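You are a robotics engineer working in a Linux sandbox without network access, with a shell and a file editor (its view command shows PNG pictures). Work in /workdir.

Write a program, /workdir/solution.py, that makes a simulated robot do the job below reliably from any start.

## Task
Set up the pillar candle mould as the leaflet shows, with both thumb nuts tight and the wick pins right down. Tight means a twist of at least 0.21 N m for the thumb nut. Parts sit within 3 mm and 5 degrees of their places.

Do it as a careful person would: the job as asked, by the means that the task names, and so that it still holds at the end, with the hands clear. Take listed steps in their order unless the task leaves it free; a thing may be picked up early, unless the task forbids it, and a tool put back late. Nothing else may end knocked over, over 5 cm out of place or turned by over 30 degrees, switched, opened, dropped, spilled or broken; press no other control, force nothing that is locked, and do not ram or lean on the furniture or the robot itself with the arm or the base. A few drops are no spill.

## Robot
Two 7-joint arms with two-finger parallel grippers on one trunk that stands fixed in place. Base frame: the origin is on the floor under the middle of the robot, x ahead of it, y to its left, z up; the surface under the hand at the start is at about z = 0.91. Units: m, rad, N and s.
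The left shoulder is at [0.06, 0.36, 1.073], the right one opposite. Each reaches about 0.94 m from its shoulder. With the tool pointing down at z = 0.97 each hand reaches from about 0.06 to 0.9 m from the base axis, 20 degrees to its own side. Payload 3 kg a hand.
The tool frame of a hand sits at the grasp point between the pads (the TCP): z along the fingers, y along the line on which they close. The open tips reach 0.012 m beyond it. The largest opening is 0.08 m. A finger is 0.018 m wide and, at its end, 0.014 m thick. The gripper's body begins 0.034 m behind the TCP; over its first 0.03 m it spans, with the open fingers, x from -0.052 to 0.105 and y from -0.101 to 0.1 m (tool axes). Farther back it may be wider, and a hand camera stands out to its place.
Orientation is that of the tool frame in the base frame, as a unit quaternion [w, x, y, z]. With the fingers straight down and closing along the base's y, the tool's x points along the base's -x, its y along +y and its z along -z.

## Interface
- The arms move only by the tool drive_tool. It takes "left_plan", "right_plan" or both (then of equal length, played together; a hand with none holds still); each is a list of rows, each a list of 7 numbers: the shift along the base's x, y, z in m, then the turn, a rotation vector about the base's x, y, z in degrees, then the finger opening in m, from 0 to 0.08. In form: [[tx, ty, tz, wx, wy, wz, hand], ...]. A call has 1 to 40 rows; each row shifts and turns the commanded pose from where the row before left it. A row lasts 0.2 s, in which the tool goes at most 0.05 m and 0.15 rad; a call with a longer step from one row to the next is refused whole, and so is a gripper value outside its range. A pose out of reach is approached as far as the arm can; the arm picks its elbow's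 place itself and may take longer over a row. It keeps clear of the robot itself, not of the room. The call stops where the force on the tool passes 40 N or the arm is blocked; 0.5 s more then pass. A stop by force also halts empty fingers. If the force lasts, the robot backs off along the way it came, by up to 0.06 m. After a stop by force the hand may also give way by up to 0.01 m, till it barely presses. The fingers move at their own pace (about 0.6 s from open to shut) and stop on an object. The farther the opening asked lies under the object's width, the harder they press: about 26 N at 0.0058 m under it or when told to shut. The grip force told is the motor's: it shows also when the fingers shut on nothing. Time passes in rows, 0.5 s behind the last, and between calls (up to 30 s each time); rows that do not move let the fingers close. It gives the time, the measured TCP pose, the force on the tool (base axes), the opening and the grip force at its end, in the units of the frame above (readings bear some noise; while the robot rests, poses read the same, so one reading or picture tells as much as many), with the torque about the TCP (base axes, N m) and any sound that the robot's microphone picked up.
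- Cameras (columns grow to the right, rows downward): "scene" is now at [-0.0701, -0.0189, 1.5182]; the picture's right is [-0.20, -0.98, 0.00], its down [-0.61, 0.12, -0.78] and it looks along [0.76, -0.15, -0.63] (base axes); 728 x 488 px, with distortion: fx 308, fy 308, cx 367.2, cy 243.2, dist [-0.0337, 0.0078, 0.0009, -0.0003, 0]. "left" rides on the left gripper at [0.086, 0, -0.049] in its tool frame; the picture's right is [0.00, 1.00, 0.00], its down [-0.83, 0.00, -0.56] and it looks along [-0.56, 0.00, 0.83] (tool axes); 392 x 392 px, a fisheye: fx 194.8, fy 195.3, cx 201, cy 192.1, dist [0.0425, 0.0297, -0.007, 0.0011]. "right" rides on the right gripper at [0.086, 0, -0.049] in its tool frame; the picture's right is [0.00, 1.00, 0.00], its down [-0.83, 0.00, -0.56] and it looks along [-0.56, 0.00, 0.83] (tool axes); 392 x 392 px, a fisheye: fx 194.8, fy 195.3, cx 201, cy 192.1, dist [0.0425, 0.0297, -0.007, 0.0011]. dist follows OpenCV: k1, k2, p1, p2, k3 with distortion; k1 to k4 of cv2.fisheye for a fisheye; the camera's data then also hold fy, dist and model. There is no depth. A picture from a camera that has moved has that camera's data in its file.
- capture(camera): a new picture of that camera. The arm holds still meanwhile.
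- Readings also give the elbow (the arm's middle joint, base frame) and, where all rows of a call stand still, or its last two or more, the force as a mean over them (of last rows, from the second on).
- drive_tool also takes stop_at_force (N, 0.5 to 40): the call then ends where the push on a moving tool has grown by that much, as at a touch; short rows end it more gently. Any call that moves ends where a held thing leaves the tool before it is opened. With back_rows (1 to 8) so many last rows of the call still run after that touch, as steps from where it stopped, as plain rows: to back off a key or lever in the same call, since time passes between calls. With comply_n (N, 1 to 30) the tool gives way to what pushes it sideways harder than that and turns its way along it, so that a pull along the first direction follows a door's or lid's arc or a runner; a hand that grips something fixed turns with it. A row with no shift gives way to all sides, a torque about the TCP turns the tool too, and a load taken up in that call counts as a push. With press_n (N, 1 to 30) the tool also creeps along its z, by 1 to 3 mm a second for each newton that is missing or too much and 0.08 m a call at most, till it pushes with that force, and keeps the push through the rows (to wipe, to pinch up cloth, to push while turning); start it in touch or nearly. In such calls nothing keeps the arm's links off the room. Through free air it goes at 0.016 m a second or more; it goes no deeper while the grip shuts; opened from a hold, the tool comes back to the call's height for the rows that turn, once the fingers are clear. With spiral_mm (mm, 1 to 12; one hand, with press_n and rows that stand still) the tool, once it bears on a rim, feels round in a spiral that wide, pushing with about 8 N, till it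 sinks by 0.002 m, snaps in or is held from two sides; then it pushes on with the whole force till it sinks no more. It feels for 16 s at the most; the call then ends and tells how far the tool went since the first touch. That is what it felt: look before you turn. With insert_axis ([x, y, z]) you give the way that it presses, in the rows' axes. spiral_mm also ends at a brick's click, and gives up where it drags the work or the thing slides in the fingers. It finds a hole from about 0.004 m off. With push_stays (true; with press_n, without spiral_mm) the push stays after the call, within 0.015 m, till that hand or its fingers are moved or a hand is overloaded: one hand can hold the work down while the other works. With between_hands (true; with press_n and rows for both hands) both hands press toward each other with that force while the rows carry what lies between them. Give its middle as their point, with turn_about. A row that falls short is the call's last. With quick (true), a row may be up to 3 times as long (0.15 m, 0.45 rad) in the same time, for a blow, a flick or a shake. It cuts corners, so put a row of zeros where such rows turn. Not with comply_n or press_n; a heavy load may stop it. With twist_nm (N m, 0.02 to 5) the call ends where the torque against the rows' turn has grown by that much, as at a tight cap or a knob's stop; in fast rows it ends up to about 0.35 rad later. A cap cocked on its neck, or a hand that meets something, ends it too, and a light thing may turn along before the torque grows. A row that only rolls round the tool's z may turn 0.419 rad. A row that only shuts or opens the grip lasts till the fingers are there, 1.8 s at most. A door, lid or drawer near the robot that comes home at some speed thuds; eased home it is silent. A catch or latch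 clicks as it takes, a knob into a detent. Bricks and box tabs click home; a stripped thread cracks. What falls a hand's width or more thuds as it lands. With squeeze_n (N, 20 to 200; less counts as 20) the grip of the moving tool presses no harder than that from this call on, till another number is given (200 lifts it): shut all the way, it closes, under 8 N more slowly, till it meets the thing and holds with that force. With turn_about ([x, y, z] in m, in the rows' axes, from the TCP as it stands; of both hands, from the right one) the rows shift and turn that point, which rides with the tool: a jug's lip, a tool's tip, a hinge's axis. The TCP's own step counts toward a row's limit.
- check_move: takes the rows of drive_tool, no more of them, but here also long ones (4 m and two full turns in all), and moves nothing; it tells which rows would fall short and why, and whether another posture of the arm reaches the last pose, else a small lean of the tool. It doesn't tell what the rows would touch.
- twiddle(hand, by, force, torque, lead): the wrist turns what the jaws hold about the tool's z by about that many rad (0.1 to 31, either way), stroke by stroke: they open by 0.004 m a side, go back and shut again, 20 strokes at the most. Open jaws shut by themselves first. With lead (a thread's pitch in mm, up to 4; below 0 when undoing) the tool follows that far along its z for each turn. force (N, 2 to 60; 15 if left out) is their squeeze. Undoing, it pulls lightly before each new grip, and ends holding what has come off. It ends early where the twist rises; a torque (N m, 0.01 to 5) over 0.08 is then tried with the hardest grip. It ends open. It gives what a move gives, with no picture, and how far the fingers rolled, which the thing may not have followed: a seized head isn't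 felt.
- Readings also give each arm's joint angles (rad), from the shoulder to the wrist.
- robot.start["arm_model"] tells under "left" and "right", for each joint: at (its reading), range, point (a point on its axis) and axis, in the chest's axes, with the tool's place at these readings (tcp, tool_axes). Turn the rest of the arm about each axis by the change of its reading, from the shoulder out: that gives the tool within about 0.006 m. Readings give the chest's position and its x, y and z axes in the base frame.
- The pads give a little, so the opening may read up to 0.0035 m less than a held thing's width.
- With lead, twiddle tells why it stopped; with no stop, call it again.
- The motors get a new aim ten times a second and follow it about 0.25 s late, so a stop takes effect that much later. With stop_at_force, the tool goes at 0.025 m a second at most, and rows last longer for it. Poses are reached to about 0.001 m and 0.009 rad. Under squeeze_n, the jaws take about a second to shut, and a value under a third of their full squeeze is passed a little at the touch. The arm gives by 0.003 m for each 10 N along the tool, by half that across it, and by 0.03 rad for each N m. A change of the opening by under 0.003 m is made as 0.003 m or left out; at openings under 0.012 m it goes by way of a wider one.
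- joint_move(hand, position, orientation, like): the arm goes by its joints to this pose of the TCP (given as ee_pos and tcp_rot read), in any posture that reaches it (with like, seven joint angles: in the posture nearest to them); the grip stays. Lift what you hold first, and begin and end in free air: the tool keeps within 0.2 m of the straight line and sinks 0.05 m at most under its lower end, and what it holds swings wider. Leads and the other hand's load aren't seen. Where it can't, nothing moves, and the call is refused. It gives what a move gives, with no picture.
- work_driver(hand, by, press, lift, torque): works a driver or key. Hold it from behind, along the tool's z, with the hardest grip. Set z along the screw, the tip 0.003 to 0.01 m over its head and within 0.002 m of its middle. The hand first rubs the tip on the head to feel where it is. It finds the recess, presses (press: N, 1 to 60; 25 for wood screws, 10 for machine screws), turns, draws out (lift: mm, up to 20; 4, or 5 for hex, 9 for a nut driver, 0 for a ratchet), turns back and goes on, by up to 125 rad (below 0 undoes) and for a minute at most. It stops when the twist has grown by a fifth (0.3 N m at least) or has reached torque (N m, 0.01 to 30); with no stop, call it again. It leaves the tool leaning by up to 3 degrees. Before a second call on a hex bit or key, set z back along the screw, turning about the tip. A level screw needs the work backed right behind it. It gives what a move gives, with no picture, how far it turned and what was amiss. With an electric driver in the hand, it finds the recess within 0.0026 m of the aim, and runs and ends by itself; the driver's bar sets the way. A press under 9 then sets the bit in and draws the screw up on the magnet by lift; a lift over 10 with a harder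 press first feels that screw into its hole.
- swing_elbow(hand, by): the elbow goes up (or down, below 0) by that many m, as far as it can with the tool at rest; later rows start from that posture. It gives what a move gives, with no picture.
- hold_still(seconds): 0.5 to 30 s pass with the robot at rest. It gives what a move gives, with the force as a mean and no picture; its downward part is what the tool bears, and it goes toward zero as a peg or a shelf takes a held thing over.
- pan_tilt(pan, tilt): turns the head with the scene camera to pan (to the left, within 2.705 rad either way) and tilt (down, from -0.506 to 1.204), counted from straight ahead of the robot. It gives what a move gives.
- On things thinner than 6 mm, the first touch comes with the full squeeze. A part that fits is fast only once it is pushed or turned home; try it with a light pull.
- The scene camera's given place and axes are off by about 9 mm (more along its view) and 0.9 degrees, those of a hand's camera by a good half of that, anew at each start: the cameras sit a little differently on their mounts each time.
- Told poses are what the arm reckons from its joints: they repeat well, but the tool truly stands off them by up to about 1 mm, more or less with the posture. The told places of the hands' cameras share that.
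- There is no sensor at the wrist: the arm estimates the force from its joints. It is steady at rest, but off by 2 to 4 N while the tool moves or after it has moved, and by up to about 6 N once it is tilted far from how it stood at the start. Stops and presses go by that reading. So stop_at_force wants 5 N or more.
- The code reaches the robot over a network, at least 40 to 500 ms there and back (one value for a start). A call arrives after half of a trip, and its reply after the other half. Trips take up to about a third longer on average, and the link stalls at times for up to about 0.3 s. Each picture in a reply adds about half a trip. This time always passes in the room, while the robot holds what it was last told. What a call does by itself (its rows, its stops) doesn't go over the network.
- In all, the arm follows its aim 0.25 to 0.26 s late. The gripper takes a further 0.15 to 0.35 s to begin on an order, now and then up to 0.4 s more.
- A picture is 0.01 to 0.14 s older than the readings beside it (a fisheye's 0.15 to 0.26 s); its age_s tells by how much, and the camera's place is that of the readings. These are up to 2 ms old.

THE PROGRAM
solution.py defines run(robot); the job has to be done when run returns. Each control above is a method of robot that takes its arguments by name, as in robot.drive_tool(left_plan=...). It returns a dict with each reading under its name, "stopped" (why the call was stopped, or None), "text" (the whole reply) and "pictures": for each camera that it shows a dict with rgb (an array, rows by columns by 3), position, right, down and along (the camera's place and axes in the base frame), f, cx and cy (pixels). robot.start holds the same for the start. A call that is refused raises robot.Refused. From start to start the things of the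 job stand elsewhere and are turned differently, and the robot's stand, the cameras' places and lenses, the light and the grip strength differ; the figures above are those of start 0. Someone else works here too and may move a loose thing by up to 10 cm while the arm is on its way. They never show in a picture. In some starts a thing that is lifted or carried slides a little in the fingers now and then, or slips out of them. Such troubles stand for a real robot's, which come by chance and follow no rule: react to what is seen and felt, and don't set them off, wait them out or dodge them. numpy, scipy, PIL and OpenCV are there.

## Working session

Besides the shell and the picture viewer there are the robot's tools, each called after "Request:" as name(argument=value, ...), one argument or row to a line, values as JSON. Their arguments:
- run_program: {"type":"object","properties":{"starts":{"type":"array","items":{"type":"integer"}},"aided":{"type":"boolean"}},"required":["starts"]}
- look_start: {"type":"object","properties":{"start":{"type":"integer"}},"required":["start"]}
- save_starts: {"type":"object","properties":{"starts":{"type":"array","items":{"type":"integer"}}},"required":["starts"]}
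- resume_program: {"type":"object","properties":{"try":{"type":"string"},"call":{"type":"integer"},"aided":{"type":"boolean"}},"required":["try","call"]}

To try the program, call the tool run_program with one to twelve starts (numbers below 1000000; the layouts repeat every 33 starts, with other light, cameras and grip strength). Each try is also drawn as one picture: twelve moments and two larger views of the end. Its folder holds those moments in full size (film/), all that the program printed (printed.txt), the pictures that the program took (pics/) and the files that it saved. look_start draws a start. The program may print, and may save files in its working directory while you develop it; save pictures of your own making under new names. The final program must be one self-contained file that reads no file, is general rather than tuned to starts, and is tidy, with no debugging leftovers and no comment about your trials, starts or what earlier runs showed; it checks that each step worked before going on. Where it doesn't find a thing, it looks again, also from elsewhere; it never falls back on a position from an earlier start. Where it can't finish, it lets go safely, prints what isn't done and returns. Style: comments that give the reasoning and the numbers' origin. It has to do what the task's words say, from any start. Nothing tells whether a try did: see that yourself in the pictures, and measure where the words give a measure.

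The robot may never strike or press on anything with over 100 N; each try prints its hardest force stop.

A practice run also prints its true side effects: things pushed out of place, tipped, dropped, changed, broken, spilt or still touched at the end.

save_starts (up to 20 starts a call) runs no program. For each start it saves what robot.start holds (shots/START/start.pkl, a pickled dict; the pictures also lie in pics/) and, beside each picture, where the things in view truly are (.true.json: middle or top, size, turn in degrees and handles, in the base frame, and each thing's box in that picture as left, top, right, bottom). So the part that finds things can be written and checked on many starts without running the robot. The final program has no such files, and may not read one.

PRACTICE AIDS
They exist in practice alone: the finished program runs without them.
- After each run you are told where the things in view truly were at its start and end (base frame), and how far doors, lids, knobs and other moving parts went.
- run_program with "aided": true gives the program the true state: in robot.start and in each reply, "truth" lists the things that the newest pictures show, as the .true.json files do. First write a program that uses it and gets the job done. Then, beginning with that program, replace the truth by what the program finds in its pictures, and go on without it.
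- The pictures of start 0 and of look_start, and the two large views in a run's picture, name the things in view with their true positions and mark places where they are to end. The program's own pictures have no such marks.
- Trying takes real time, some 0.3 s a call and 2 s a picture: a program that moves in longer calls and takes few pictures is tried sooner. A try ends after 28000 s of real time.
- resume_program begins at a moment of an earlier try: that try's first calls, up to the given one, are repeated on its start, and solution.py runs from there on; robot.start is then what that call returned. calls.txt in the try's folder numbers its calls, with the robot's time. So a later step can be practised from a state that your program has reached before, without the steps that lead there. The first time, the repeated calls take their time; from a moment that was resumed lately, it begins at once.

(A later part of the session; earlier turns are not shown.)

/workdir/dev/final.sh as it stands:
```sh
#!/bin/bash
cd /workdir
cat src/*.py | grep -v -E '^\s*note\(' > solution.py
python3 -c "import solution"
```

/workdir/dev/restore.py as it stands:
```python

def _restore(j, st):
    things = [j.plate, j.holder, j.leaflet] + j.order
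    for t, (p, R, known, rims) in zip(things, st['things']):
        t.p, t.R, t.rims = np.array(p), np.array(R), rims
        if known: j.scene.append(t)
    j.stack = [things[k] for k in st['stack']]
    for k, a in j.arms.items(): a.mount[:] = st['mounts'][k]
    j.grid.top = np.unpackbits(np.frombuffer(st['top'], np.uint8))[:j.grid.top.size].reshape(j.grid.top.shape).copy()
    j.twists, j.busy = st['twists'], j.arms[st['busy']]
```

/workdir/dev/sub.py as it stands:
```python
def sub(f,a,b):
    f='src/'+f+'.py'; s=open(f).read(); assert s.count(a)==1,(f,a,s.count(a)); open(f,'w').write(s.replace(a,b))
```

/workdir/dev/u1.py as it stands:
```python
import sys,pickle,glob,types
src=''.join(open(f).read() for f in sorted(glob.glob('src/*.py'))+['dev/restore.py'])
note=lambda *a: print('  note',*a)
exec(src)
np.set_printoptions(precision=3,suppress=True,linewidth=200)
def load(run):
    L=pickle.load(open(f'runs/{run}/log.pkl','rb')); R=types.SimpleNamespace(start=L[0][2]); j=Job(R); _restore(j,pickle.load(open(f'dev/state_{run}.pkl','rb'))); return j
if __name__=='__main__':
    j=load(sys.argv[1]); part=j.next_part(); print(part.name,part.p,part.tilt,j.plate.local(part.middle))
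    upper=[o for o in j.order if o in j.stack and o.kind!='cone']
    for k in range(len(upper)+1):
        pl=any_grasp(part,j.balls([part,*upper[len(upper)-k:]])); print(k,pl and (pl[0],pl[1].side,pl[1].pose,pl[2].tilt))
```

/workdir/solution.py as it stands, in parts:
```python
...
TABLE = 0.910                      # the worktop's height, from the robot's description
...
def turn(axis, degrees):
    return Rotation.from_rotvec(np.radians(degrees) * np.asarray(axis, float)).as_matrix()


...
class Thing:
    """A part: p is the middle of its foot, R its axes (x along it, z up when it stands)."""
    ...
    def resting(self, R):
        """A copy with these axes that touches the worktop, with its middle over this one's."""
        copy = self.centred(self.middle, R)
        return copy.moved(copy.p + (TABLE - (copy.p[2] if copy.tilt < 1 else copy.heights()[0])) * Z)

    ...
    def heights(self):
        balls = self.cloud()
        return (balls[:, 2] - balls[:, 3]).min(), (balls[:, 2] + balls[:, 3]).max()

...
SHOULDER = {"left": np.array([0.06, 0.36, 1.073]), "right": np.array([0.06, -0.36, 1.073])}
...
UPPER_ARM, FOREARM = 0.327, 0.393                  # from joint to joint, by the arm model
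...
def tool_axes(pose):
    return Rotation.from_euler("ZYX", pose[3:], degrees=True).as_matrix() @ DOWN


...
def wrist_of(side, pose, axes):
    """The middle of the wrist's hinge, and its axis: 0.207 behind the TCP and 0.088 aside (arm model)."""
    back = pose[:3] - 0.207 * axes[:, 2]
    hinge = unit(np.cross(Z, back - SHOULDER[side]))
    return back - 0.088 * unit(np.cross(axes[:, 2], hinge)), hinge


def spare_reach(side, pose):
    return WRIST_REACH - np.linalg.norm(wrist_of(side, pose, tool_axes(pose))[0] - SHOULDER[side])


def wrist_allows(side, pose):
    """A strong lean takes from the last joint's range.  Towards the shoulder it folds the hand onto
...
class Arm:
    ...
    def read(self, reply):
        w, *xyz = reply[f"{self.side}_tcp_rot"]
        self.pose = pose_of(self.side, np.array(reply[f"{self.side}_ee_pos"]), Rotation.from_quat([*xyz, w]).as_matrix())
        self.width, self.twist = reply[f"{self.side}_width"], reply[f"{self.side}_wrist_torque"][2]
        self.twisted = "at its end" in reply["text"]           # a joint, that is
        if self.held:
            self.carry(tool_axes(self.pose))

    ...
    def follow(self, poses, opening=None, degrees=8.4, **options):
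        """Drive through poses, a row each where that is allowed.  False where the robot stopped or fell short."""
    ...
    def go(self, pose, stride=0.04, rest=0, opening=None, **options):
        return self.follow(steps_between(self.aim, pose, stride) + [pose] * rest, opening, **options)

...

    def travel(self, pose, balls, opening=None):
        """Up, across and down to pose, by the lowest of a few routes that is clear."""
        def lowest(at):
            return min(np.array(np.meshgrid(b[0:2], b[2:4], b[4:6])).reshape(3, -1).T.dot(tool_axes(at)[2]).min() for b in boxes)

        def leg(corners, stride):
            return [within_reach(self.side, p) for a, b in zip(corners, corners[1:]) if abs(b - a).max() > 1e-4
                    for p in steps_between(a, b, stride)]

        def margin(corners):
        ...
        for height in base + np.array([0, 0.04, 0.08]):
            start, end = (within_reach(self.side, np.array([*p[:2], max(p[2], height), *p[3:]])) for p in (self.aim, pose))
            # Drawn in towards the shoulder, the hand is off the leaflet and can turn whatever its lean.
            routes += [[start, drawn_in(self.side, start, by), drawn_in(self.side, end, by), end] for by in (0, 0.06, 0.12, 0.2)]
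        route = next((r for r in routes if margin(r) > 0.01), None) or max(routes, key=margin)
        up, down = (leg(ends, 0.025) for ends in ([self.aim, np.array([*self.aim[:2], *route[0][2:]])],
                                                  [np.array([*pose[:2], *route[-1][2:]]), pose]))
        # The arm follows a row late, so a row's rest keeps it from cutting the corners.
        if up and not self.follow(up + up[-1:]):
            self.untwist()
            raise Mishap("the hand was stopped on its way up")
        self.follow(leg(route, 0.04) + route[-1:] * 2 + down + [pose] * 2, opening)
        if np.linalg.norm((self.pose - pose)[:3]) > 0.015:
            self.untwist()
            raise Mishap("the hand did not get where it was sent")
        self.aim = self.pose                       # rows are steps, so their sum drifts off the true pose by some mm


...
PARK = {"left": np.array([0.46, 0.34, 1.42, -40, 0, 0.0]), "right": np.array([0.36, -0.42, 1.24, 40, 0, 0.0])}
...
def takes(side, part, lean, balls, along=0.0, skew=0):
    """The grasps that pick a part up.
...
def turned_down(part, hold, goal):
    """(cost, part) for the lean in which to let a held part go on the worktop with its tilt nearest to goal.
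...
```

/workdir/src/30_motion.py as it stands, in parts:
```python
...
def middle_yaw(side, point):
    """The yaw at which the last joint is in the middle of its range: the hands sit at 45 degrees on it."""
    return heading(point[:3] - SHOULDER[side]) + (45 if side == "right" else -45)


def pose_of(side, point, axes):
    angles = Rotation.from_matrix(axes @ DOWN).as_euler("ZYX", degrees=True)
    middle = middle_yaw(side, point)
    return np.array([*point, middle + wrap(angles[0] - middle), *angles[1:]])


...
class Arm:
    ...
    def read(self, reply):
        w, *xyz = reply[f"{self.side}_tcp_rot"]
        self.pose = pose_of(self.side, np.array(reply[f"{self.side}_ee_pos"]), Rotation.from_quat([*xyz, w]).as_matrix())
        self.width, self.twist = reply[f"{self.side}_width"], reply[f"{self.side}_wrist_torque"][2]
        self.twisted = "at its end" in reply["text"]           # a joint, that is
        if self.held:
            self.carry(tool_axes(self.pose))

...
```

Request:
resume_program(
  try="057_start309",
  call=214,
  aided=true,
)

```text
start 309: the program ran to its end; ended at 490 s after 2 calls; force stops 0; side effects: none; picture: runs/059_start309/film.png
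truly, at the start (base frame, m): mould plate middle [0.749, -0.144, 0.978], turned 90.0 degrees; red silicone cone middle [0.646, -0.075, 0.922], turned 172.0 degrees; narrow mould tube middle [0.774, 0.032, 0.95], turned 76.0 degrees; yellow silicone cone middle [0.642, -0.164, 0.922], turned -48.0 degrees; medium mould tube middle [0.498, 0.027, 0.95], turned 28.0 degrees; blue silicone cone middle [0.601, 0.038, 0.922], turned -115.0 degrees; wide mould tube middle [0.669, 0.138, 0.95], turned 31.0 degrees; clamp bar middle [0.556, -0.182, 0.916], turned -86.0 degrees; wick pin middle [0.69, -0.383, 0.977], turned 20.0 degrees; wick pin middle [0.707, -0.429, 0.977], turned 20.0 degrees; wick pin middle [0.721, -0.469, 0.977], turned 20.0 degrees; thumb nut middle [0.627, -0.244, 0.917], turned -21.0 degrees; thumb nut middle [0.658, -0.54, 0.917], turned 157.0 degrees; pin holder middle [0.706, -0.428, 0.932], turned -70.0 degrees
truly, at the end (base frame, m): mould plate middle [0.749, -0.144, 0.978], turned 90.0 degrees; red silicone cone middle [0.749, -0.208, 0.934], turned 170.0 degrees; narrow mould tube middle [0.774, 0.032, 0.95], turned 76.0 degrees; yellow silicone cone middle [0.749, -0.143, 0.934], turned -41.0 degrees; medium mould tube middle [0.497, 0.028, 0.95], turned 27.0 degrees; blue silicone cone middle [0.587, 0.016, 0.939], turned -60.0 degrees; wide mould tube middle [0.669, 0.138, 0.95], turned 31.0 degrees; clamp bar middle [0.556, -0.182, 0.916], turned -86.0 degrees; wick pin middle [0.69, -0.383, 0.977], turned 20.0 degrees; wick pin middle [0.707, -0.429, 0.977], turned 20.0 degrees; wick pin middle [0.721, -0.469, 0.977], turned 20.0 degrees; thumb nut middle [0.627, -0.244, 0.917], turned -21.0 degrees; thumb nut middle [0.658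, -0.54, 0.917], turned 157.0 degrees
truly, parts that move: sink unit cupboard door turns from 0 (shut) to 94 (open) degrees: 0 at the start, 0 to 0 on the way, 0 at the end
e: [-2.1, -0.3, 1.2]
right_wrist_torque: [0.12, -0.22, -0.22]
right_width: 0.08
right_grasp_force: 0.1
right_joint angles: [0.934, -1.086, -0.595, 2.278, -0.532, 1.829, -0.216]
right_elbow: [-0.0501, -0.5872, 1.2811]
left joints allow a turn about the tool's z of: [2.793, -4.189]
the left forearm leant on something, up to 77 N
chest position: [0.0001, -0.0002, 1.0731]
chest axes: [[1.0, 0.0001, -0.0003], [-0.0001, 1.0, 0.0002], [0.0003, -0.0002, 1.0]]
head pan, tilt: [-0.161, 0.682]
hardest press of base, trunk or arm so far: 33 N
stops so far: 1
stopped in row 6 (left hand): the arm was blocked (forearm on something outside); the commanded pose is now the measured one
----- None t: 488.9
left_ee_pos: [0.5551, 0.1081, 1.2631]
left_tcp_rot: [0.126, 0.832, 0.497, -0.211]
left_force: [-2.0, 0.9, 0.0]
left_wrist_torque: [0.12, 0.2, -0.02]
left_width: 0.0687
left_grasp_force: 0.1
left_joint angles: [-0.935, 0.848, 1.854, 1.592, -0.361, 1.585, -1.173]
left_elbow: [0.2548, 0.4919, 1.299]
right_ee_pos: [0.3607, -0.4198, 1.2394]
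right_tcp_rot: [-0.002, -0.341, 0.94, 0.002]
right_force: [0.5, -1.0, 1.2]
right_wrist_torque: [0.2, 0.03, -0.33]
right_width: 0.08
right_grasp_force: 0.0
right_joint angles: [0.935, -1.084, -0.595, 2.278, -0.532, 1.829, -0.216]
right_elbow: [-0.0501, -0.5872, 1.2811]
left joints allow a turn about the tool's z of: [2.793, -3.665]
the left forearm leant on something, up to 52 N
chest position: [0.0001, -0.0, 1.0731]
chest axes: [[1.0, 0.0, -0.0002], [0.0, 1.0, 0.0001], [0.0002, -0.0001, 1.0]]
head pan, tilt: [-0.161, 0.682]
hardest press of base, 
----- None t: 490.3
left_ee_pos: [0.5553, 0.1081, 1.2628]
left_tcp_rot: [0.084, 0.91, 0.334, -0.232]
left_force: [-1.0, 3.3, 0.3]
left_wrist_torque: [-0.14, 0.25, 0.03]
left_width: 0.0687
left_grasp_force: 0.0
left_joint angles: [-0.731, 0.885, 1.773, 1.374, -0.391, 1.845, -1.48]
left_elbow: [0.2882, 0.456, 1.2861]
right_ee_pos: [0.3605, -0.4199, 1.2394]
right_tcp_rot: [-0.002, -0.341, 0.94, 0.002]
right_force: [0.2, -1.0, 1.1]
right_wrist_torque: [0.18, 0.05, -0.32]
right_width: 0.08
right_grasp_force: 0.0
right_joint angles: [0.934, -1.084, -0.595, 2.279, -0.532, 1.829, -0.216]
right_elbow: [-0.0502, -0.5861, 1.2811]
left joints allow a turn about the tool's z of: [2.443, -4.014]
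chest position: [-0.0, -0.0, 1.0731]
chest axes: [[1.0, 0.0001, -0.0001], [-0.0001, 1.0, 0.0001], [0.0001, -0.0001, 1.0]]
head pan, tilt: [-0.161, 0.682]
hardest press of base, trunk or arm so far: 33 N
stops so far: 1
```

```bash
cd /workdir && dev/final.sh
```

```text
(no output)
```

```bash
cd /workdir && export OMP_NUM_THREADS=1 && ls runs/*/log.pkl | wc -l && du -sh runs && cat > dev/elb.py <<'EOF'
import sys,glob,pickle,re,os,numpy as np
__name__='x'; exec(open('dev/u1.py').read())
rows=[]; 
for f in sorted(glob.glob('runs/*/log.pkl')):
    try: log=pickle.load(open(f,'rb'))
    except Exception as e: continue
    run=f.split('/')[1]
    for i,(n,kw,o) in enumerate(log):
        if 'left_elbow' not in o: continue
        t=o.get('text','')
        m=re.findall(r'the (?:left|right) \w+(?: \w+)? leant on[^\n]*',t)
        if m: print(run,i,m,o['left_elbow'],o['right_elbow'])
        if 'left_plan' in kw or n=='start':
            w,*xyz=o['left_tcp_rot']; p=pose_of('left',np.array(o['left_ee_pos']),Rotation.from_quat([*xyz,w]).as_matrix())
            rows.append((run,i,p,np.array(o['left_elbow']),np.array(o['left_joint angles'])))
pickle.dump(rows,open('dev/elb.pkl','wb')); print(len(rows))
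EOF
time python3 dev/elb.py
```

```text
183
15G	runsTraceback (most recent call last):
  File "/workdir/dev/elb.py", line 8, in <module>
    for i,(n,kw,o) in enumerate(log):
          ^^^^^^^^
ValueError: too many values to unpack (expected 3)

real	0m0.522s
user	0m0.323s
sys	0m0.062s
```

```bash
cd /workdir && cat dev/u1.py; python3 - <<'EOF'
import pickle,glob
d=pickle.load(open(sorted(glob.glob('/workdir/shots/*/start.pkl'))[0],'rb'))
print(d['arm_model']['left'])
EOF
ls shots | wc -l
```

```text
import sys,pickle,glob,types
src=''.join(open(f).read() for f in sorted(glob.glob('src/*.py'))+['dev/restore.py'])
note=lambda *a: print('  note',*a)
exec(src)
np.set_printoptions(precision=3,suppress=True,linewidth=200)
def load(run):
    L=pickle.load(open(f'runs/{run}/log.pkl','rb')); R=types.SimpleNamespace(start=L[0][2]); j=Job(R); _restore(j,pickle.load(open(f'dev/state_{run}.pkl','rb'))); return j
if __name__=='__main__':
    j=load(sys.argv[1]); part=j.next_part(); print(part.name,part.p,part.tilt,j.plate.local(part.middle))
    upper=[o for o in j.order if o in j.stack and o.kind!='cone']
    for k in range(len(upper)+1):
        pl=any_grasp(part,j.balls([part,*upper[len(upper)-k:]])); print(k,pl and (pl[0],pl[1].side,pl[1].pose,pl[2].tilt))
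{'at': [0.36198, 0.06004, 0.08133, 1.61495, -0.00489, 1.46695, 0.44366], 'range': [[-2.86234, 2.86234], [-1.72788, 1.72788], [-2.86234, 2.86234], [0.10472, 3.03687], [-2.86234, 2.86234], [-0.57596, 3.12414], [-3.64774, 2.07694]], 'point': [[0.06, 0.36, 0.0], [0.06, 0.36, 0.0], [0.0777, 0.3533, 0.3154], [0.1521, 0.3179, 0.3105], [0.5049, 0.1507, 0.3527], [0.5049, 0.1507, 0.3527], [0.5844, 0.1129, 0.2457]], 'axis': [[0.0, 0.0, -1.0], [0.3542, 0.9352, 0.0], [-0.0561, 0.0212, -0.9982], [0.4289, 0.9034, -0.0049], [-0.8983, 0.427, 0.1038], [0.4293, 0.9031, 0.0], [0.0002, -0.0001, 1.0]], 'slides': [False, False, False, False, False, False, False], 'tcp': [0.5844, 0.1129, 0.1457], 'tool_axes': [[-1.0, 0.0001, 0.0002], [0.0001, 1.0, 0.0001], [-0.0002, 0.0001, -1.0]]}
33
```

```bash
cd /workdir && export OMP_NUM_THREADS=1 && sed -i 's/    for i,(n,kw,o) in enumerate(log):/    if len(log[0])!=3: continue\n    for i,(n,kw,o) in enumerate(log):/' dev/elb.py && time python3 dev/elb.py | cut -c1-200 | tail -40
cat > dev/elb2.py <<'EOF'
import sys,pickle,numpy as np
__name__='x'; exec(open('dev/u1.py').read())
rows=pickle.load(open('dev/elb.pkl','rb'))
best={}
for r in rows:
    if r[0] not in best or r[3][1]>best[r[0]][3][1]: best[r[0]]=r
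for r in sorted(best.values(),key=lambda r:-r[3][1])[:28]:
    print(r[0],r[1],r[2],'rel',round(r[2][3]-middle_yaw('left',r[2])),'elbow',r[3],'j',r[4])
EOF
python3 dev/elb2.py
```

```text
023_start19 77 ['the left forearm leant on something, up to 33 N'] [-0.06, 0.4719, 1.3549] [-0.1071, -0.381, 1.3529]
023_start19 78 ['the left forearm leant on something, up to 38 N'] [-0.054, 0.4729, 1.358] [-0.1071, -0.381, 1.3529]
023_start19 79 ['the left forearm leant on something, up to 42 N'] [-0.1022, 0.4641, 1.3369] [-0.1071, -0.381, 1.3529]
026_start59 144 ['the left forearm leant on something, up to 68 N'] [0.187, 0.44, 1.3632] [-0.099, -0.3249, 1.3561]
026_start59 145 ['the left forearm leant on something, up to 31 N'] [0.1841, 0.441, 1.364] [-0.099, -0.3249, 1.3561]
026_start59 146 ['the left forearm leant on something, up to 37 N'] [0.1758, 0.1659, 1.3088] [-0.099, -0.3249, 1.3561]
034_start231 160 ['the left forearm leant on something, up to 7 N'] [0.1039, 0.485, 1.3711] [-0.108, -0.4091, 1.3491]
043_start6 32 ['the right forearm leant on something, up to 45 N'] [0.0532, 0.3639, 1.399] [0.3171, -0.272, 1.2539]
043_start6 33 ['the right forearm leant on something, up to 46 N'] [0.0532, 0.3639, 1.399] [0.318, -0.272, 1.2529]
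043_start6 34 ['the right forearm leant on something, up to 7 N'] [0.0532, 0.3639, 1.399] [0.2969, -0.2732, 1.28]
043_start6 47 ['the right forearm leant on something, up to 44 N'] [0.0532, 0.3639, 1.399] [0.3478, -0.2621, 1.1911]
043_start6 48 ['the right forearm leant on something, up to 50 N'] [0.0532, 0.3639, 1.399] [0.3491, -0.2601, 1.1871]
043_start6 49 ['the right forearm leant on something, up to 5 N'] [0.0532, 0.3639, 1.399] [0.3341, -0.25, 1.2131]
3498
034_start231 160 [  0.461   0.34    1.42  -39.986   0.108  -0.039] rel 8 elbow [0.104 0.485 1.371] j [-1.698  0.559  2.337  1.41  -0.456  2.094 -0.216]
043_start1 179 [  0.461   0.34    1.42  -39.878  -0.186  -0.176] rel 8 elbow [0.094 0.476 1.376] j [-1.785  0.52   2.358  1.419 -0.407  2.066 -0.258]
023_start19 78 [  0.397   0.368   1.204 -46.562   4.62    0.008] rel -3 elbow [-0.054  0.473  1.358] j [ 0.578 -0.74  -0.398  2.328 -0.304  1.585 -0.52 ]
027_start102 468 [  0.461   0.341   1.42  -40.133  -0.01   -0.362] rel 8 elbow [0.084 0.46  1.383] j [ 1.23  -0.459 -0.749  1.421 -0.34   2.046 -0.323]
036_start259 156 [  0.459   0.341   1.419 -40.24    0.068  -0.147] rel 8 elbow [0.082 0.46  1.383] j [ 1.215 -0.461 -0.735  1.428 -0.339  2.044 -0.326]
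033_start226 156 [  0.46    0.341   1.419 -40.133  -0.029   0.255] rel 8 elbow [0.074 0.448 1.387] j [ 1.101 -0.424 -0.682  1.44  -0.297  2.019 -0.37 ]
026_start59 145 [   0.624    0.117    1.076 -215.765   38.971   -0.57 ] rel -147 elbow [0.184 0.441 1.364] j [-1.166  0.391  1.532  2.285 -0.73   0.232 -2.869]
023_start15 173 [  0.36    0.42    1.24  -39.878   0.108  -0.039] rel -6 elbow [-0.107  0.432  1.345] j [ 0.276 -0.829 -0.291  2.32  -0.215  1.63  -0.635]
023_start22 174 [  0.359   0.421   1.24  -40.348  -0.029   0.255] rel -7 elbow [-0.108  0.428  1.345] j [ 0.257 -0.831 -0.281  2.327 -0.209  1.623 -0.653]
035_start250 254 [  0.459   0.339   1.42  -40.133  -0.137   0.294] rel 8 elbow [0.061 0.418 1.394] j [ 0.805 -0.351 -0.52   1.447 -0.19   1.99  -0.468]
023_start14 184 [  0.36    0.42    1.24  -40.133  -0.255  -0.029] rel -6 elbow [-0.109  0.416  1.347] j [ 0.202 -0.82  -0.251  2.327 -0.18   1.616 -0.677]
031_start217 221 [  0.46    0.34    1.421 -39.986  -0.039  -0.108] rel 8 elbow [0.063 0.416 1.395] j [ 0.799 -0.342 -0.522  1.436 -0.182  1.997 -0.469]
023_start18 152 [  0.36    0.419   1.24  -40.24   -0.255  -0.029] rel -6 elbow [-0.108  0.413  1.348] j [ 0.194 -0.815 -0.243  2.323 -0.175  1.614 -0.686]
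033_start217 283 [  0.459   0.339   1.42  -39.878   0.039   0.108] rel 8 elbow [0.06  0.412 1.395] j [ 0.749 -0.337 -0.487  1.443 -0.171  1.991 -0.48 ]
051_start292 96 [  0.46    0.34    1.42  -40.24    0.108  -0.039] rel 8 elbow [0.061 0.408 1.396] j [ 0.712 -0.325 -0.466  1.436 -0.159  1.993 -0.501]
034_start235 127 [  0.46    0.34    1.42  -39.732   0.215  -0.078] rel 8 elbow [0.06  0.406 1.396] j [ 0.689 -0.321 -0.452  1.436 -0.152  1.993 -0.497]
053_start110 131 [  0.46    0.34    1.42  -39.986  -0.215   0.078] rel 8 elbow [0.058 0.404 1.397] j [ 0.646 -0.321 -0.422  1.445 -0.14   1.983 -0.513]
034_start239 181 [  0.459   0.339   1.42  -39.77    0.216  -0.078] rel 8 elbow [0.058 0.397 1.397] j [ 0.576 -0.307 -0.374  1.44  -0.12   1.99  -0.527]
031_start213 261 [  0.46    0.34    1.42  -40.24    0.147   0.068] rel 8 elbow [0.058 0.397 1.397] j [ 0.571 -0.305 -0.372  1.44  -0.122  1.986 -0.536]
031_start221 98 [  0.46    0.34    1.42  -40.24   -0.147  -0.068] rel 8 elbow [0.056 0.395 1.398] j [ 0.534 -0.304 -0.347  1.443 -0.108  1.983 -0.546]
036_start253 143 [  0.459   0.341   1.42  -40.24   -0.215   0.079] rel 8 elbow [0.055 0.392 1.398] j [ 0.492 -0.304 -0.319  1.447 -0.101  1.979 -0.557]
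053_start104 174 [  0.46    0.34    1.42  -39.985  -0.118  -0.323] rel 8 elbow [0.056 0.389 1.398] j [ 0.464 -0.295 -0.302  1.44  -0.087  1.984 -0.559]
034_start230 117 [  0.46    0.34    1.421 -39.986  -0.108   0.039] rel 8 elbow [0.055 0.388 1.398] j [ 0.452 -0.297 -0.29   1.442 -0.091  1.981 -0.559]
049_start277 0 [0.336 0.028 1.175 0.115 0.    0.   ] rel 95 elbow [0.015 0.387 1.395] j [ 0.735 -0.41   0.12   2.225  0.051  1.323  0.836]
033_start222 150 [  0.459   0.34    1.42  -39.624   0.246  -0.332] rel 8 elbow [0.056 0.385 1.399] j [ 0.414 -0.288 -0.264  1.438 -0.08   1.99  -0.564]
036_start258 174 [  0.46    0.34    1.42  -39.624  -0.147  -0.069] rel 8 elbow [0.054 0.384 1.399] j [ 0.386 -0.295 -0.244  1.447 -0.073  1.977 -0.569]
036_start257 170 [  0.459   0.339   1.42  -40.133   0.068  -0.147] rel 8 elbow [0.055 0.384 1.399] j [ 0.396 -0.29  -0.251  1.44  -0.075  1.986 -0.574]
044_start8 192 [  0.46    0.34    1.419 -39.731  -0.039  -0.108] rel 8 elbow [0.054 0.383 1.399] j [ 0.374 -0.293 -0.234  1.449 -0.072  1.977 -0.572]
real	0m25.980s
user	0m5.479s
sys	0m3.064s
```

```bash
cd /workdir && python3 - <<'EOF'
import glob,cv2,numpy as np
run='runs/057_start309'
calls=[l.split() for l in open(run+'/calls.txt')]
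caps=[int(c[0]) for c in calls if c[3]=='capture']; files=sorted(glob.glob(run+'/pics/*.png'),key=lambda f:int(f.split('/')[-1].split('_')[0]))[3:]
m=dict(zip(caps,files)); ims=[]
for n in (108,111,117,125,148,151,158,162,186,192,196,204):
    im=cv2.imread(m[n]); cv2.putText(im,str(n),(5,25),0,0.8,(0,255,255),2); ims.append(im)
cv2.imwrite('view/m.png',np.vstack([np.hstack(ims[i:i+4]) for i in (0,4,8)]))
EOF
```

```text
(no output)
```

View /workdir/view/m.png

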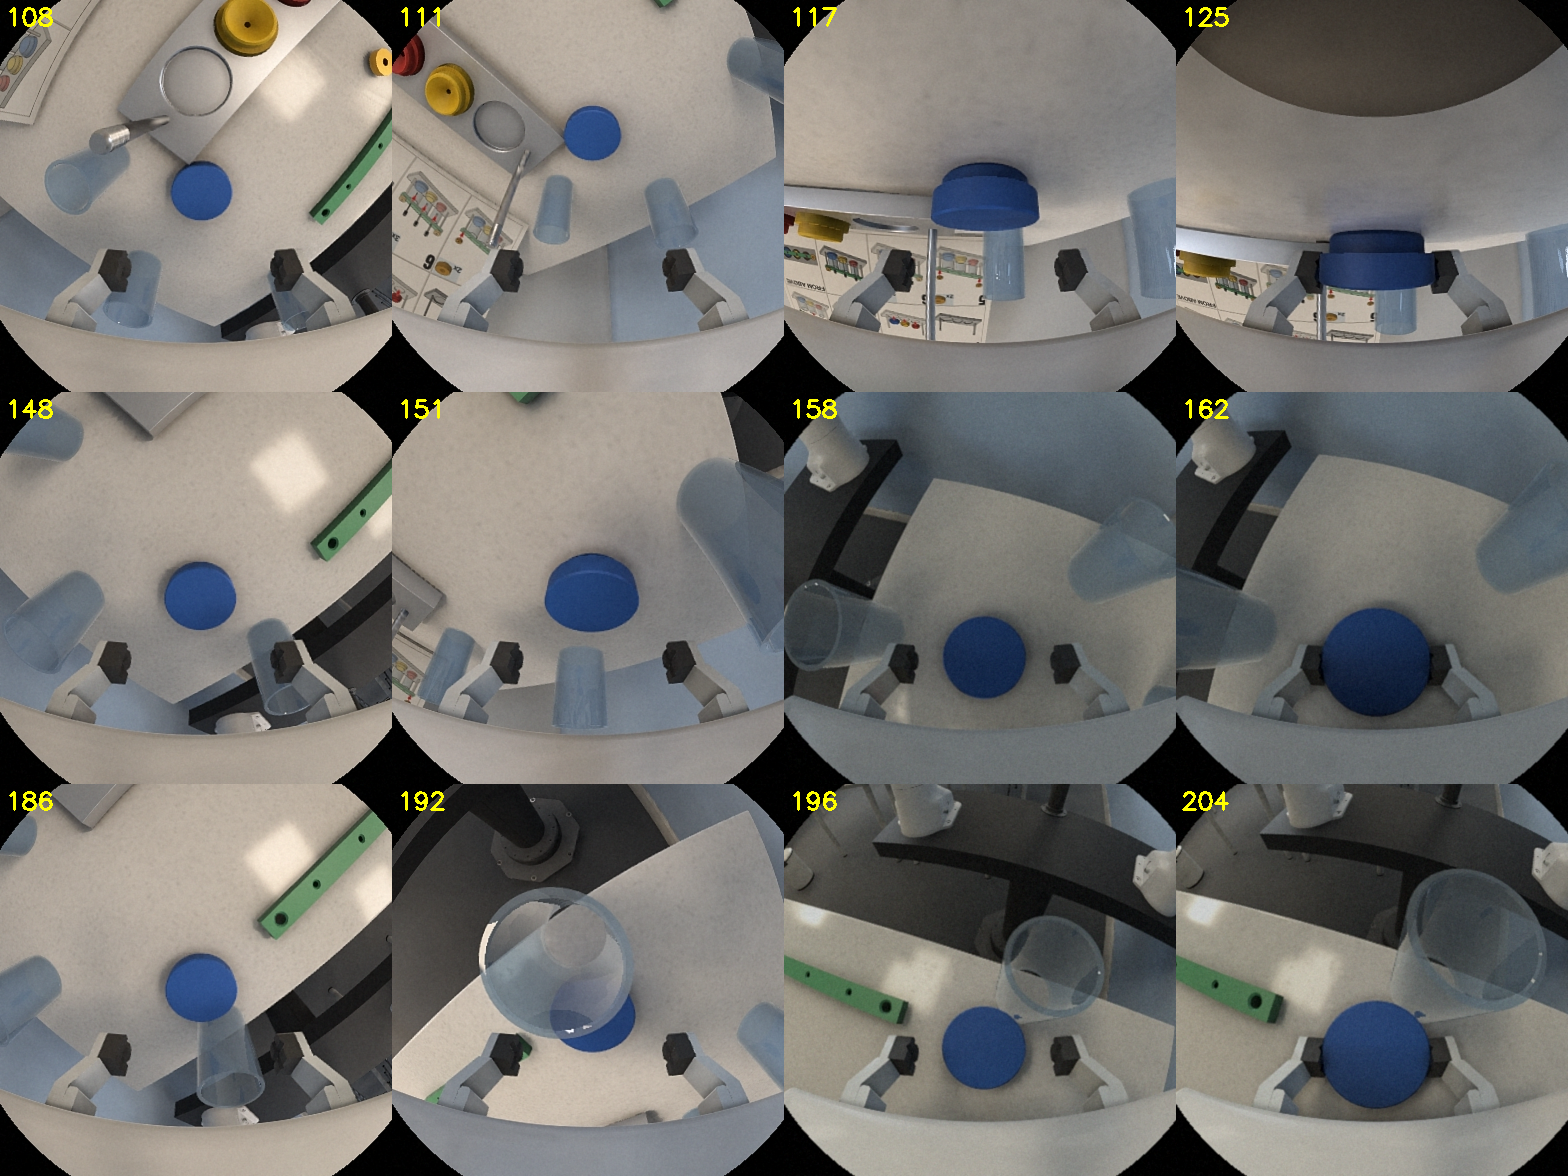

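```bash
cd /workdir && export OMP_NUM_THREADS=1 && python3 - <<'EOF'
exec(open('dev/sub.py').read())
sub('30_motion','''        self.twisted = "at its end" in reply["text"]           # a joint, that is
''','''        self.elbow = np.array(reply[f"{self.side}_elbow"])
        self.twisted = "at its end" in reply["text"]           # a joint, that is
''')
sub('30_motion','''    def travel(self, pose, balls, opening=None):
''','''    def tuck_elbow(self):
        """Swing an elbow that stands out to the left, of the arm's plane and of the shoulder, back up to its top."""
        offset = self.elbow - SHOULDER[self.side]
        if offset @ wrist_of(self.side, self.pose, tool_axes(self.pose))[1] > 0.03 and offset[1] > -0.02:
            self.read(self.robot.swing_elbow(hand=self.side, by=UPPER_ARM / 2))

    def cross(self, poses, opening):
        """Drive through poses in free air.  As the left hand turns, its elbow wanders out by up to 3 cm
        a row, and a wall may leave it only 8 cm: that arm goes three rows at a time."""
        if self.side == "right":
            return self.follow(poses, opening)
        for first in range(0, len(poses), 3):
            self.tuck_elbow()
            if not self.follow(poses[first:first + 3], opening):
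                return False
        return True

    def travel(self, pose, balls, opening=None):
''')
sub('30_motion','''        if up and not self.follow(up + up[-1:]):
''','''        if up and not self.cross(up + up[-1:], None):
''')
sub('30_motion','''        self.follow(leg(route, 0.04) + route[-1:] * 2 + down + [pose] * 2, opening)
''','''        self.cross(leg(route, 0.04) + route[-1:] * 2, opening) and self.follow(down + [pose] * 2)
''')
EOF
cat > dev/x5.py <<'EOF'

def _run(robot):
    import re
    arm = Arm(robot, 'left'); balls = np.array([[2, 2, 0.9, 0.01]]); rng = np.random.default_rng(1)
    def trip(pose, tag):
        n = len(robot.log)
        try: arm.travel(np.array(pose, float), balls, 0.08); ok = ''
        except Mishap as m: ok = str(m)
        L = robot.log[n:]
        print(tag, np.round(pose, 2).tolist(), 'maxy %.3f' % max(o['left_elbow'][1] for _, _, o in L), 'end', np.round(arm.elbow, 2).tolist(), 'j', np.round(L[-1][2]['left_joint angles'][:3], 1).tolist(),
              'swings', sum(k == 'swing_elbow' for k, _, _ in L), 'calls', len(L), [m for _, _, o in L for m in re.findall(r'leant on[^\n]*', o['text'])], ok)
    trip(PARK['left'], 'park')
    print([o['text'][-200:] for k, _, o in robot.log if k == 'swing_elbow'][:1])
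    for k in range(7):
        p = np.array([rng.uniform(0.5, 0.8), rng.uniform(0, 0.16), 1.13]); m = middle_yaw('left', p)
        for j in range(2):
            while True:
                pose = np.array([*p, round(m + rng.uniform(-150, 150)), rng.choice([50, 45, -35, -40, 20]), 0])
                if k == 0: pose = np.array([0.552, 0.012, 1.13, *[(20, 50), (-160, -40)][j], 0]); break
                if wrist_allows('left', pose) and spare_reach('left', pose) > 0: break
            trip(pose, 'go')
        trip(PARK['left'], 'park')
EOF
cat src/*.py dev/wrap.py dev/x5.py > solution.py; python3 -c "import solution"
```

```text
(no output)
```

Request:
resume_program(
  try="057_start309",
  call=214,
  aided=true,
)

```text
start 309: the program ran to its end; ended at 752 s after 183 calls; force stops 0; side effects: none; picture: runs/060_start309/film.png
truly, at the start (base frame, m): mould plate middle [0.749, -0.144, 0.978], turned 90.0 degrees; red silicone cone middle [0.646, -0.075, 0.922], turned 172.0 degrees; narrow mould tube middle [0.774, 0.032, 0.95], turned 76.0 degrees; yellow silicone cone middle [0.642, -0.164, 0.922], turned -48.0 degrees; medium mould tube middle [0.498, 0.027, 0.95], turned 28.0 degrees; blue silicone cone middle [0.601, 0.038, 0.922], turned -115.0 degrees; wide mould tube middle [0.669, 0.138, 0.95], turned 31.0 degrees; clamp bar middle [0.556, -0.182, 0.916], turned -86.0 degrees; wick pin middle [0.69, -0.383, 0.977], turned 20.0 degrees; wick pin middle [0.707, -0.429, 0.977], turned 20.0 degrees; wick pin middle [0.721, -0.469, 0.977], turned 20.0 degrees; thumb nut middle [0.627, -0.244, 0.917], turned -21.0 degrees; thumb nut middle [0.658, -0.54, 0.917], turned 157.0 degrees; pin holder middle [0.706, -0.428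, 0.932], turned -70.0 degrees
truly, at the end (base frame, m): mould plate middle [0.749, -0.144, 0.978], turned 90.0 degrees; red silicone cone middle [0.749, -0.208, 0.934], turned 170.0 degrees; narrow mould tube middle [0.774, 0.032, 0.95], turned 76.0 degrees; yellow silicone cone middle [0.749, -0.143, 0.934], turned -41.0 degrees; medium mould tube middle [0.497, 0.028, 0.95], turned 27.0 degrees; blue silicone cone middle [0.587, 0.016, 0.939], turned -60.0 degrees; wide mould tube middle [0.669, 0.138, 0.95], turned 31.0 degrees; clamp bar middle [0.556, -0.182, 0.916], turned -86.0 degrees; wick pin middle [0.69, -0.383, 0.977], turned 20.0 degrees; wick pin middle [0.707, -0.429, 0.977], turned 20.0 degrees; wick pin middle [0.721, -0.469, 0.977], turned 20.0 degrees; thumb nut middle [0.627, -0.244, 0.917], turned -21.0 degrees; thumb nut middle [0.658, -0.54, 0.917], turned 157.0 degrees
: [-0.161, 0.682]\nhardest press of base, trunk or arm so far: 33 N\nstops so far: 1']
go [0.55, 0.01, 1.13, 20.0, 50.0, 0.0] maxy 0.430 end [0.26, 0.21, 1.28] j [-2.3, -0.7, 2.4] swings 2 calls 8 [] 
go [0.55, 0.01, 1.13, -160.0, -40.0, 0.0] maxy 0.278 end [0.24, 0.21, 1.31] j [-2.2, -0.6, 2.4] swings 0 calls 11 [] 
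park [0.46, 0.34, 1.42, -40.0, 0.0, 0.0] maxy 0.444 end [0.07, 0.43, 1.39] j [-2.2, 0.4, 2.5] swings 5 calls 13 [] 
go [0.63, 0.13, 1.13, -94.0, -40.0, 0.0] maxy 0.464 end [0.17, 0.31, 1.38] j [-2.1, -0.2, 2.3] swings 3 calls 8 [] 
go [0.63, 0.13, 1.13, 9.0, 20.0, 0.0] maxy 0.326 end [0.23, 0.23, 1.32] j [-2.2, -0.5, 2.3] swings 0 calls 7 [] 
park [0.46, 0.34, 1.42, -40.0, 0.0, 0.0] maxy 0.447 end [0.07, 0.43, 1.39] j [-2.2, 0.4, 2.5] swings 2 calls 7 [] 
go [0.6, 0.13, 1.13, -127.0, -35.0, 0.0] maxy 0.458 end [0.2, 0.27, 1.36] j [-2.2, -0.3, 2.3] swings 4 calls 10 [] 
go [0.6, 0.13, 1.13, -82.0, 20.0, 0.0] maxy 0.293 end [0.16, 0.23, 1.35] j [-1.8, -0.3, 2.2] swings 0 calls 5 [] 
park [0.46, 0.34, 1.42, -40.0, 0.0, 0.0] maxy 0.436 end [0.07, 0.44, 1.39] j [-2.1, 0.4, 2.5] swings 2 calls 7 [] 
go [0.62, 0.03, 1.13, -147.0, 50.0, 0.0] maxy 0.436 end [0.14, 0.25, 1.37] j [-1.8, -0.2, 2.4] swings 2 calls 9 [] 
go [0.62, 0.03, 1.13, 69.0, -40.0, 0.0] maxy 0.226 end [0.14, 0.11, 1.27] j [-1.6, -0.8, 1.8] swings 0 calls 13 [] 
park [0.46, 0.34, 1.42, -40.0, 0.0, 0.0] maxy 0.336 end [0.05, 0.34, 1.4] j [-0.3, -0.3, 0.2] swings 0 calls 7 [] 
go [0.72, 0.09, 1.13, -135.0, 20.0, 0.0] maxy 0.337 end [0.27, 0.3, 1.32] j [0.1, 0.5, 0.6] swings 0 calls 6 [] 
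go [0.72, 0.09, 1.13, -169.0, 45.0, 0.0] maxy 0.325 end [0.21, 0.32, 1.36] j [-0.0, 0.3, 0.5] swings 0 calls 4 [] 
park [0.46, 0.34, 1.42, -40.0, 0.0, 0.0] maxy 0.339 end [0.06, 0.34, 1.4] j [-0.3, -0.3, 0.2] swings 0 calls 8 [] 
go [0.65, 0.02, 1.13, 50.0, -40.0, 0.0] maxy 0.336 end [0.27, 0.29, 1.31] j [0.0, 0.6, 0.9] swings 0 calls 7 [] 
go [0.65, 0.02, 1.13, -87.0, -35.0, 0.0] maxy 0.360 end [0.22, 0.32, 1.36] j [-0.0, 0.3, 0.5] swings 4 calls 12 [] 
park [0.46, 0.34, 1.42, -40.0, 0.0, 0.0] maxy 0.338 end [0.05, 0.34, 1.4] j [-0.3, -0.3, 0.2] swings 0 calls 6 [] 
go [0.52, 0.1, 1.13, 31.0, 45.0, 0.0] maxy 0.343 end [0.21, 0.34, 1.37] j [-0.1, 0.2, 0.5] swings 0 calls 6 [] 
go [0.52, 0.1, 1.13, -146.0, -35.0, 0.0] maxy 0.332 end [0.17, 0.33, 1.38] j [0.0, 0.1, 0.3] swings 0 calls 11 [] 
park [0.46, 0.34, 1.42, -40.0, 0.0, 0.0] maxy 0.338 end [0.05, 0.33, 1.4] j [-0.4, -0.3, 0.3] swings 0 calls 7 []
```

```bash
cd /workdir && cp bak/final_057.py solution.py
```

```text
(no output)
```

```bash
cd /workdir && export OMP_NUM_THREADS=1 && python3 - <<'EOF'
exec(open('dev/sub.py').read())
sub('30_motion','''        self.cross(leg(route, 0.04) + route[-1:] * 2, opening) and self.follow(down + [pose] * 2)
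''','''        self.cross(leg(route, 0.04) + route[-1:] * 2 + down + [pose] * 2, opening)
''')
sub('30_motion','''self.cross(up + up[-1:], None)''','''self.cross(up + up[-1:])''')
sub('30_motion','''    def cross(self, poses, opening):''','''    def cross(self, poses, opening=None):''')
EOF
cat > dev/x5.py <<'EOF'

def _run(robot):
    import re
    arm = Arm(robot, 'left'); balls = np.array([[2, 2, 0.9, 0.01]]); rng = np.random.default_rng(int(robot.start['pictures']['left']['rgb'].sum()))
    Arm(robot, 'right').go(PARK['right']); arm.go(PARK['left'])
    def trip(pose):
        n = len(robot.log)
        try: arm.travel(np.array(pose, float), balls, 0.08); ok = ''
        except Mishap as m: ok = str(m)
        L = robot.log[n:]
        miss = max([np.linalg.norm(np.subtract(b[2]['left_ee_pos'], a[2]['left_ee_pos'])) for a, b in zip(L, L[1:]) if b[0] == 'swing_elbow'] + [0])
        return '%.0f/j3=%.1f/s%d/%.0fmm%s%s' % (1000 * max(o['left_elbow'][1] for _, _, o in L), L[-1][2]['left_joint angles'][2], sum(k == 'swing_elbow' for k, _, _ in L), miss * 1000, ''.join(m for _, _, o in L for m in re.findall(r'leant on[^\n]*', o['text'])), ok)
    for k in range(8):
        p = np.array([rng.uniform(0.48, 0.75), rng.uniform(0, 0.16), 1.10]); m = middle_yaw('left', p); out = []
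        for j in range(2):
            while True:
                pose = np.array([*p, round(m + rng.uniform(-150, 150)), rng.choice([[50, 45, 20], [-35, -40, 10]][j]), 0])
                if k < 3: pose = np.array([0.552, 0.012, 1.10, [20, (20, -60, -140)[k]][j], (50, -40)[j], 0]); break
                if wrist_allows('left', pose) and spare_reach('left', pose) > 0: break
            out.append(trip(pose))
        print(*out, trip(PARK['left']))
EOF
cat src/*.py dev/wrap.py dev/x5.py > solution.py; python3 -c "import solution"
cat > dev/t7.py <<'EOF'
__name__='x'; exec(open('dev/u1.py').read())
balls=np.array([[2,2,0.9,0.01]])
for kind,size in (('cone','wide'),('cone','medium'),('cone','narrow'),('nut',None)):
    part=Thing(kind,size,(0.6,-0.05,TABLE)).resting(turn(X,180))
    for lean in (50,45,40,-35,-30):
        t=next(takes('right',part,lean,balls),None)
        if t is None: print(kind,size,lean,'none'); continue
        out=[]
        for goal in (90,85,80):
            c,pl=turned_down(part,t.hold,goal); out.append('goal %d: tilt %.0f drop %.1f'%(goal,pl.tilt,(pl.heights()[0]-TABLE)*1000))
        print(kind,size,lean,'room %.1f'%(t.room*1000),out)
EOF
python3 dev/t7.py
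```

```text
cone wide 50 room 6.1 ['goal 90: tilt 90 drop 0.0', 'goal 85: tilt 90 drop 0.0', 'goal 80: tilt 90 drop 0.0']
cone wide 45 room 10.0 ['goal 90: tilt 95 drop 0.0', 'goal 85: tilt 95 drop 0.0', 'goal 80: tilt 95 drop 0.0']
cone wide 40 room 10.0 ['goal 90: tilt 100 drop 0.0', 'goal 85: tilt 100 drop 0.0', 'goal 80: tilt 100 drop 0.0']
cone wide -35 room 4.4 ['goal 90: tilt 90 drop 0.0', 'goal 85: tilt 85 drop 0.0', 'goal 80: tilt 82 drop 0.7']
cone wide -30 room 10.0 ['goal 90: tilt 90 drop 0.0', 'goal 85: tilt 87 drop 1.0', 'goal 80: tilt 87 drop 1.0']
cone medium 50 room 6.1 ['goal 90: tilt 90 drop 1.9', 'goal 85: tilt 90 drop 1.9', 'goal 80: tilt 90 drop 1.9']
cone medium 45 room 10.0 ['goal 90: tilt 95 drop 1.3', 'goal 85: tilt 95 drop 1.3', 'goal 80: tilt 95 drop 1.3']
cone medium 40 room 10.0 ['goal 90: tilt 100 drop 1.1', 'goal 85: tilt 100 drop 1.1', 'goal 80: tilt 100 drop 1.1']
cone medium -35 room 4.4 ['goal 90: tilt 90 drop 0.0', 'goal 85: tilt 85 drop 1.7', 'goal 80: tilt 85 drop 1.7']
cone medium -30 room 10.0 ['goal 90: tilt 90 drop 2.1', 'goal 85: tilt 90 drop 2.1', 'goal 80: tilt 90 drop 2.1']
cone narrow 50 room 6.1 ['goal 90: tilt 93 drop 0.0', 'goal 85: tilt 93 drop 0.0', 'goal 80: tilt 93 drop 0.0']
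cone narrow 45 room 10.0 ['goal 90: tilt 98 drop 0.0', 'goal 85: tilt 98 drop 0.0', 'goal 80: tilt 98 drop 0.0']
cone narrow 40 room 10.0 ['goal 90: tilt 103 drop 0.0', 'goal 85: tilt 103 drop 0.0', 'goal 80: tilt 103 drop 0.0']
cone narrow -35 room 4.4 ['goal 90: tilt 90 drop 0.0', 'goal 85: tilt 87 drop 2.0', 'goal 80: tilt 87 drop 2.0']
cone narrow -30 room 10.0 ['goal 90: tilt 92 drop 2.0', 'goal 85: tilt 92 drop 2.0', 'goal 80: tilt 92 drop 2.0']
nut None 50 room 1.7 ['goal 90: tilt 95 drop 1.3', 'goal 85: tilt 95 drop 1.3', 'goal 80: tilt 95 drop 1.3']
nut None 45 room 7.9 ['goal 90: tilt 100 drop 0.6', 'goal 85: tilt 100 drop 0.6', 'goal 80: tilt 100 drop 0.6']
nut None 40 room 10.0 ['goal 90: tilt 105 drop 0.0', 'goal 85: tilt 105 drop 0.0', 'goal 80: tilt 105 drop 0.0']
nut None -35 none
nut None -30 room 9.7 ['goal 90: tilt 100 drop 0.0', 'goal 85: tilt 100 drop 0.0', 'goal 80: tilt 100 drop 0.0']
```

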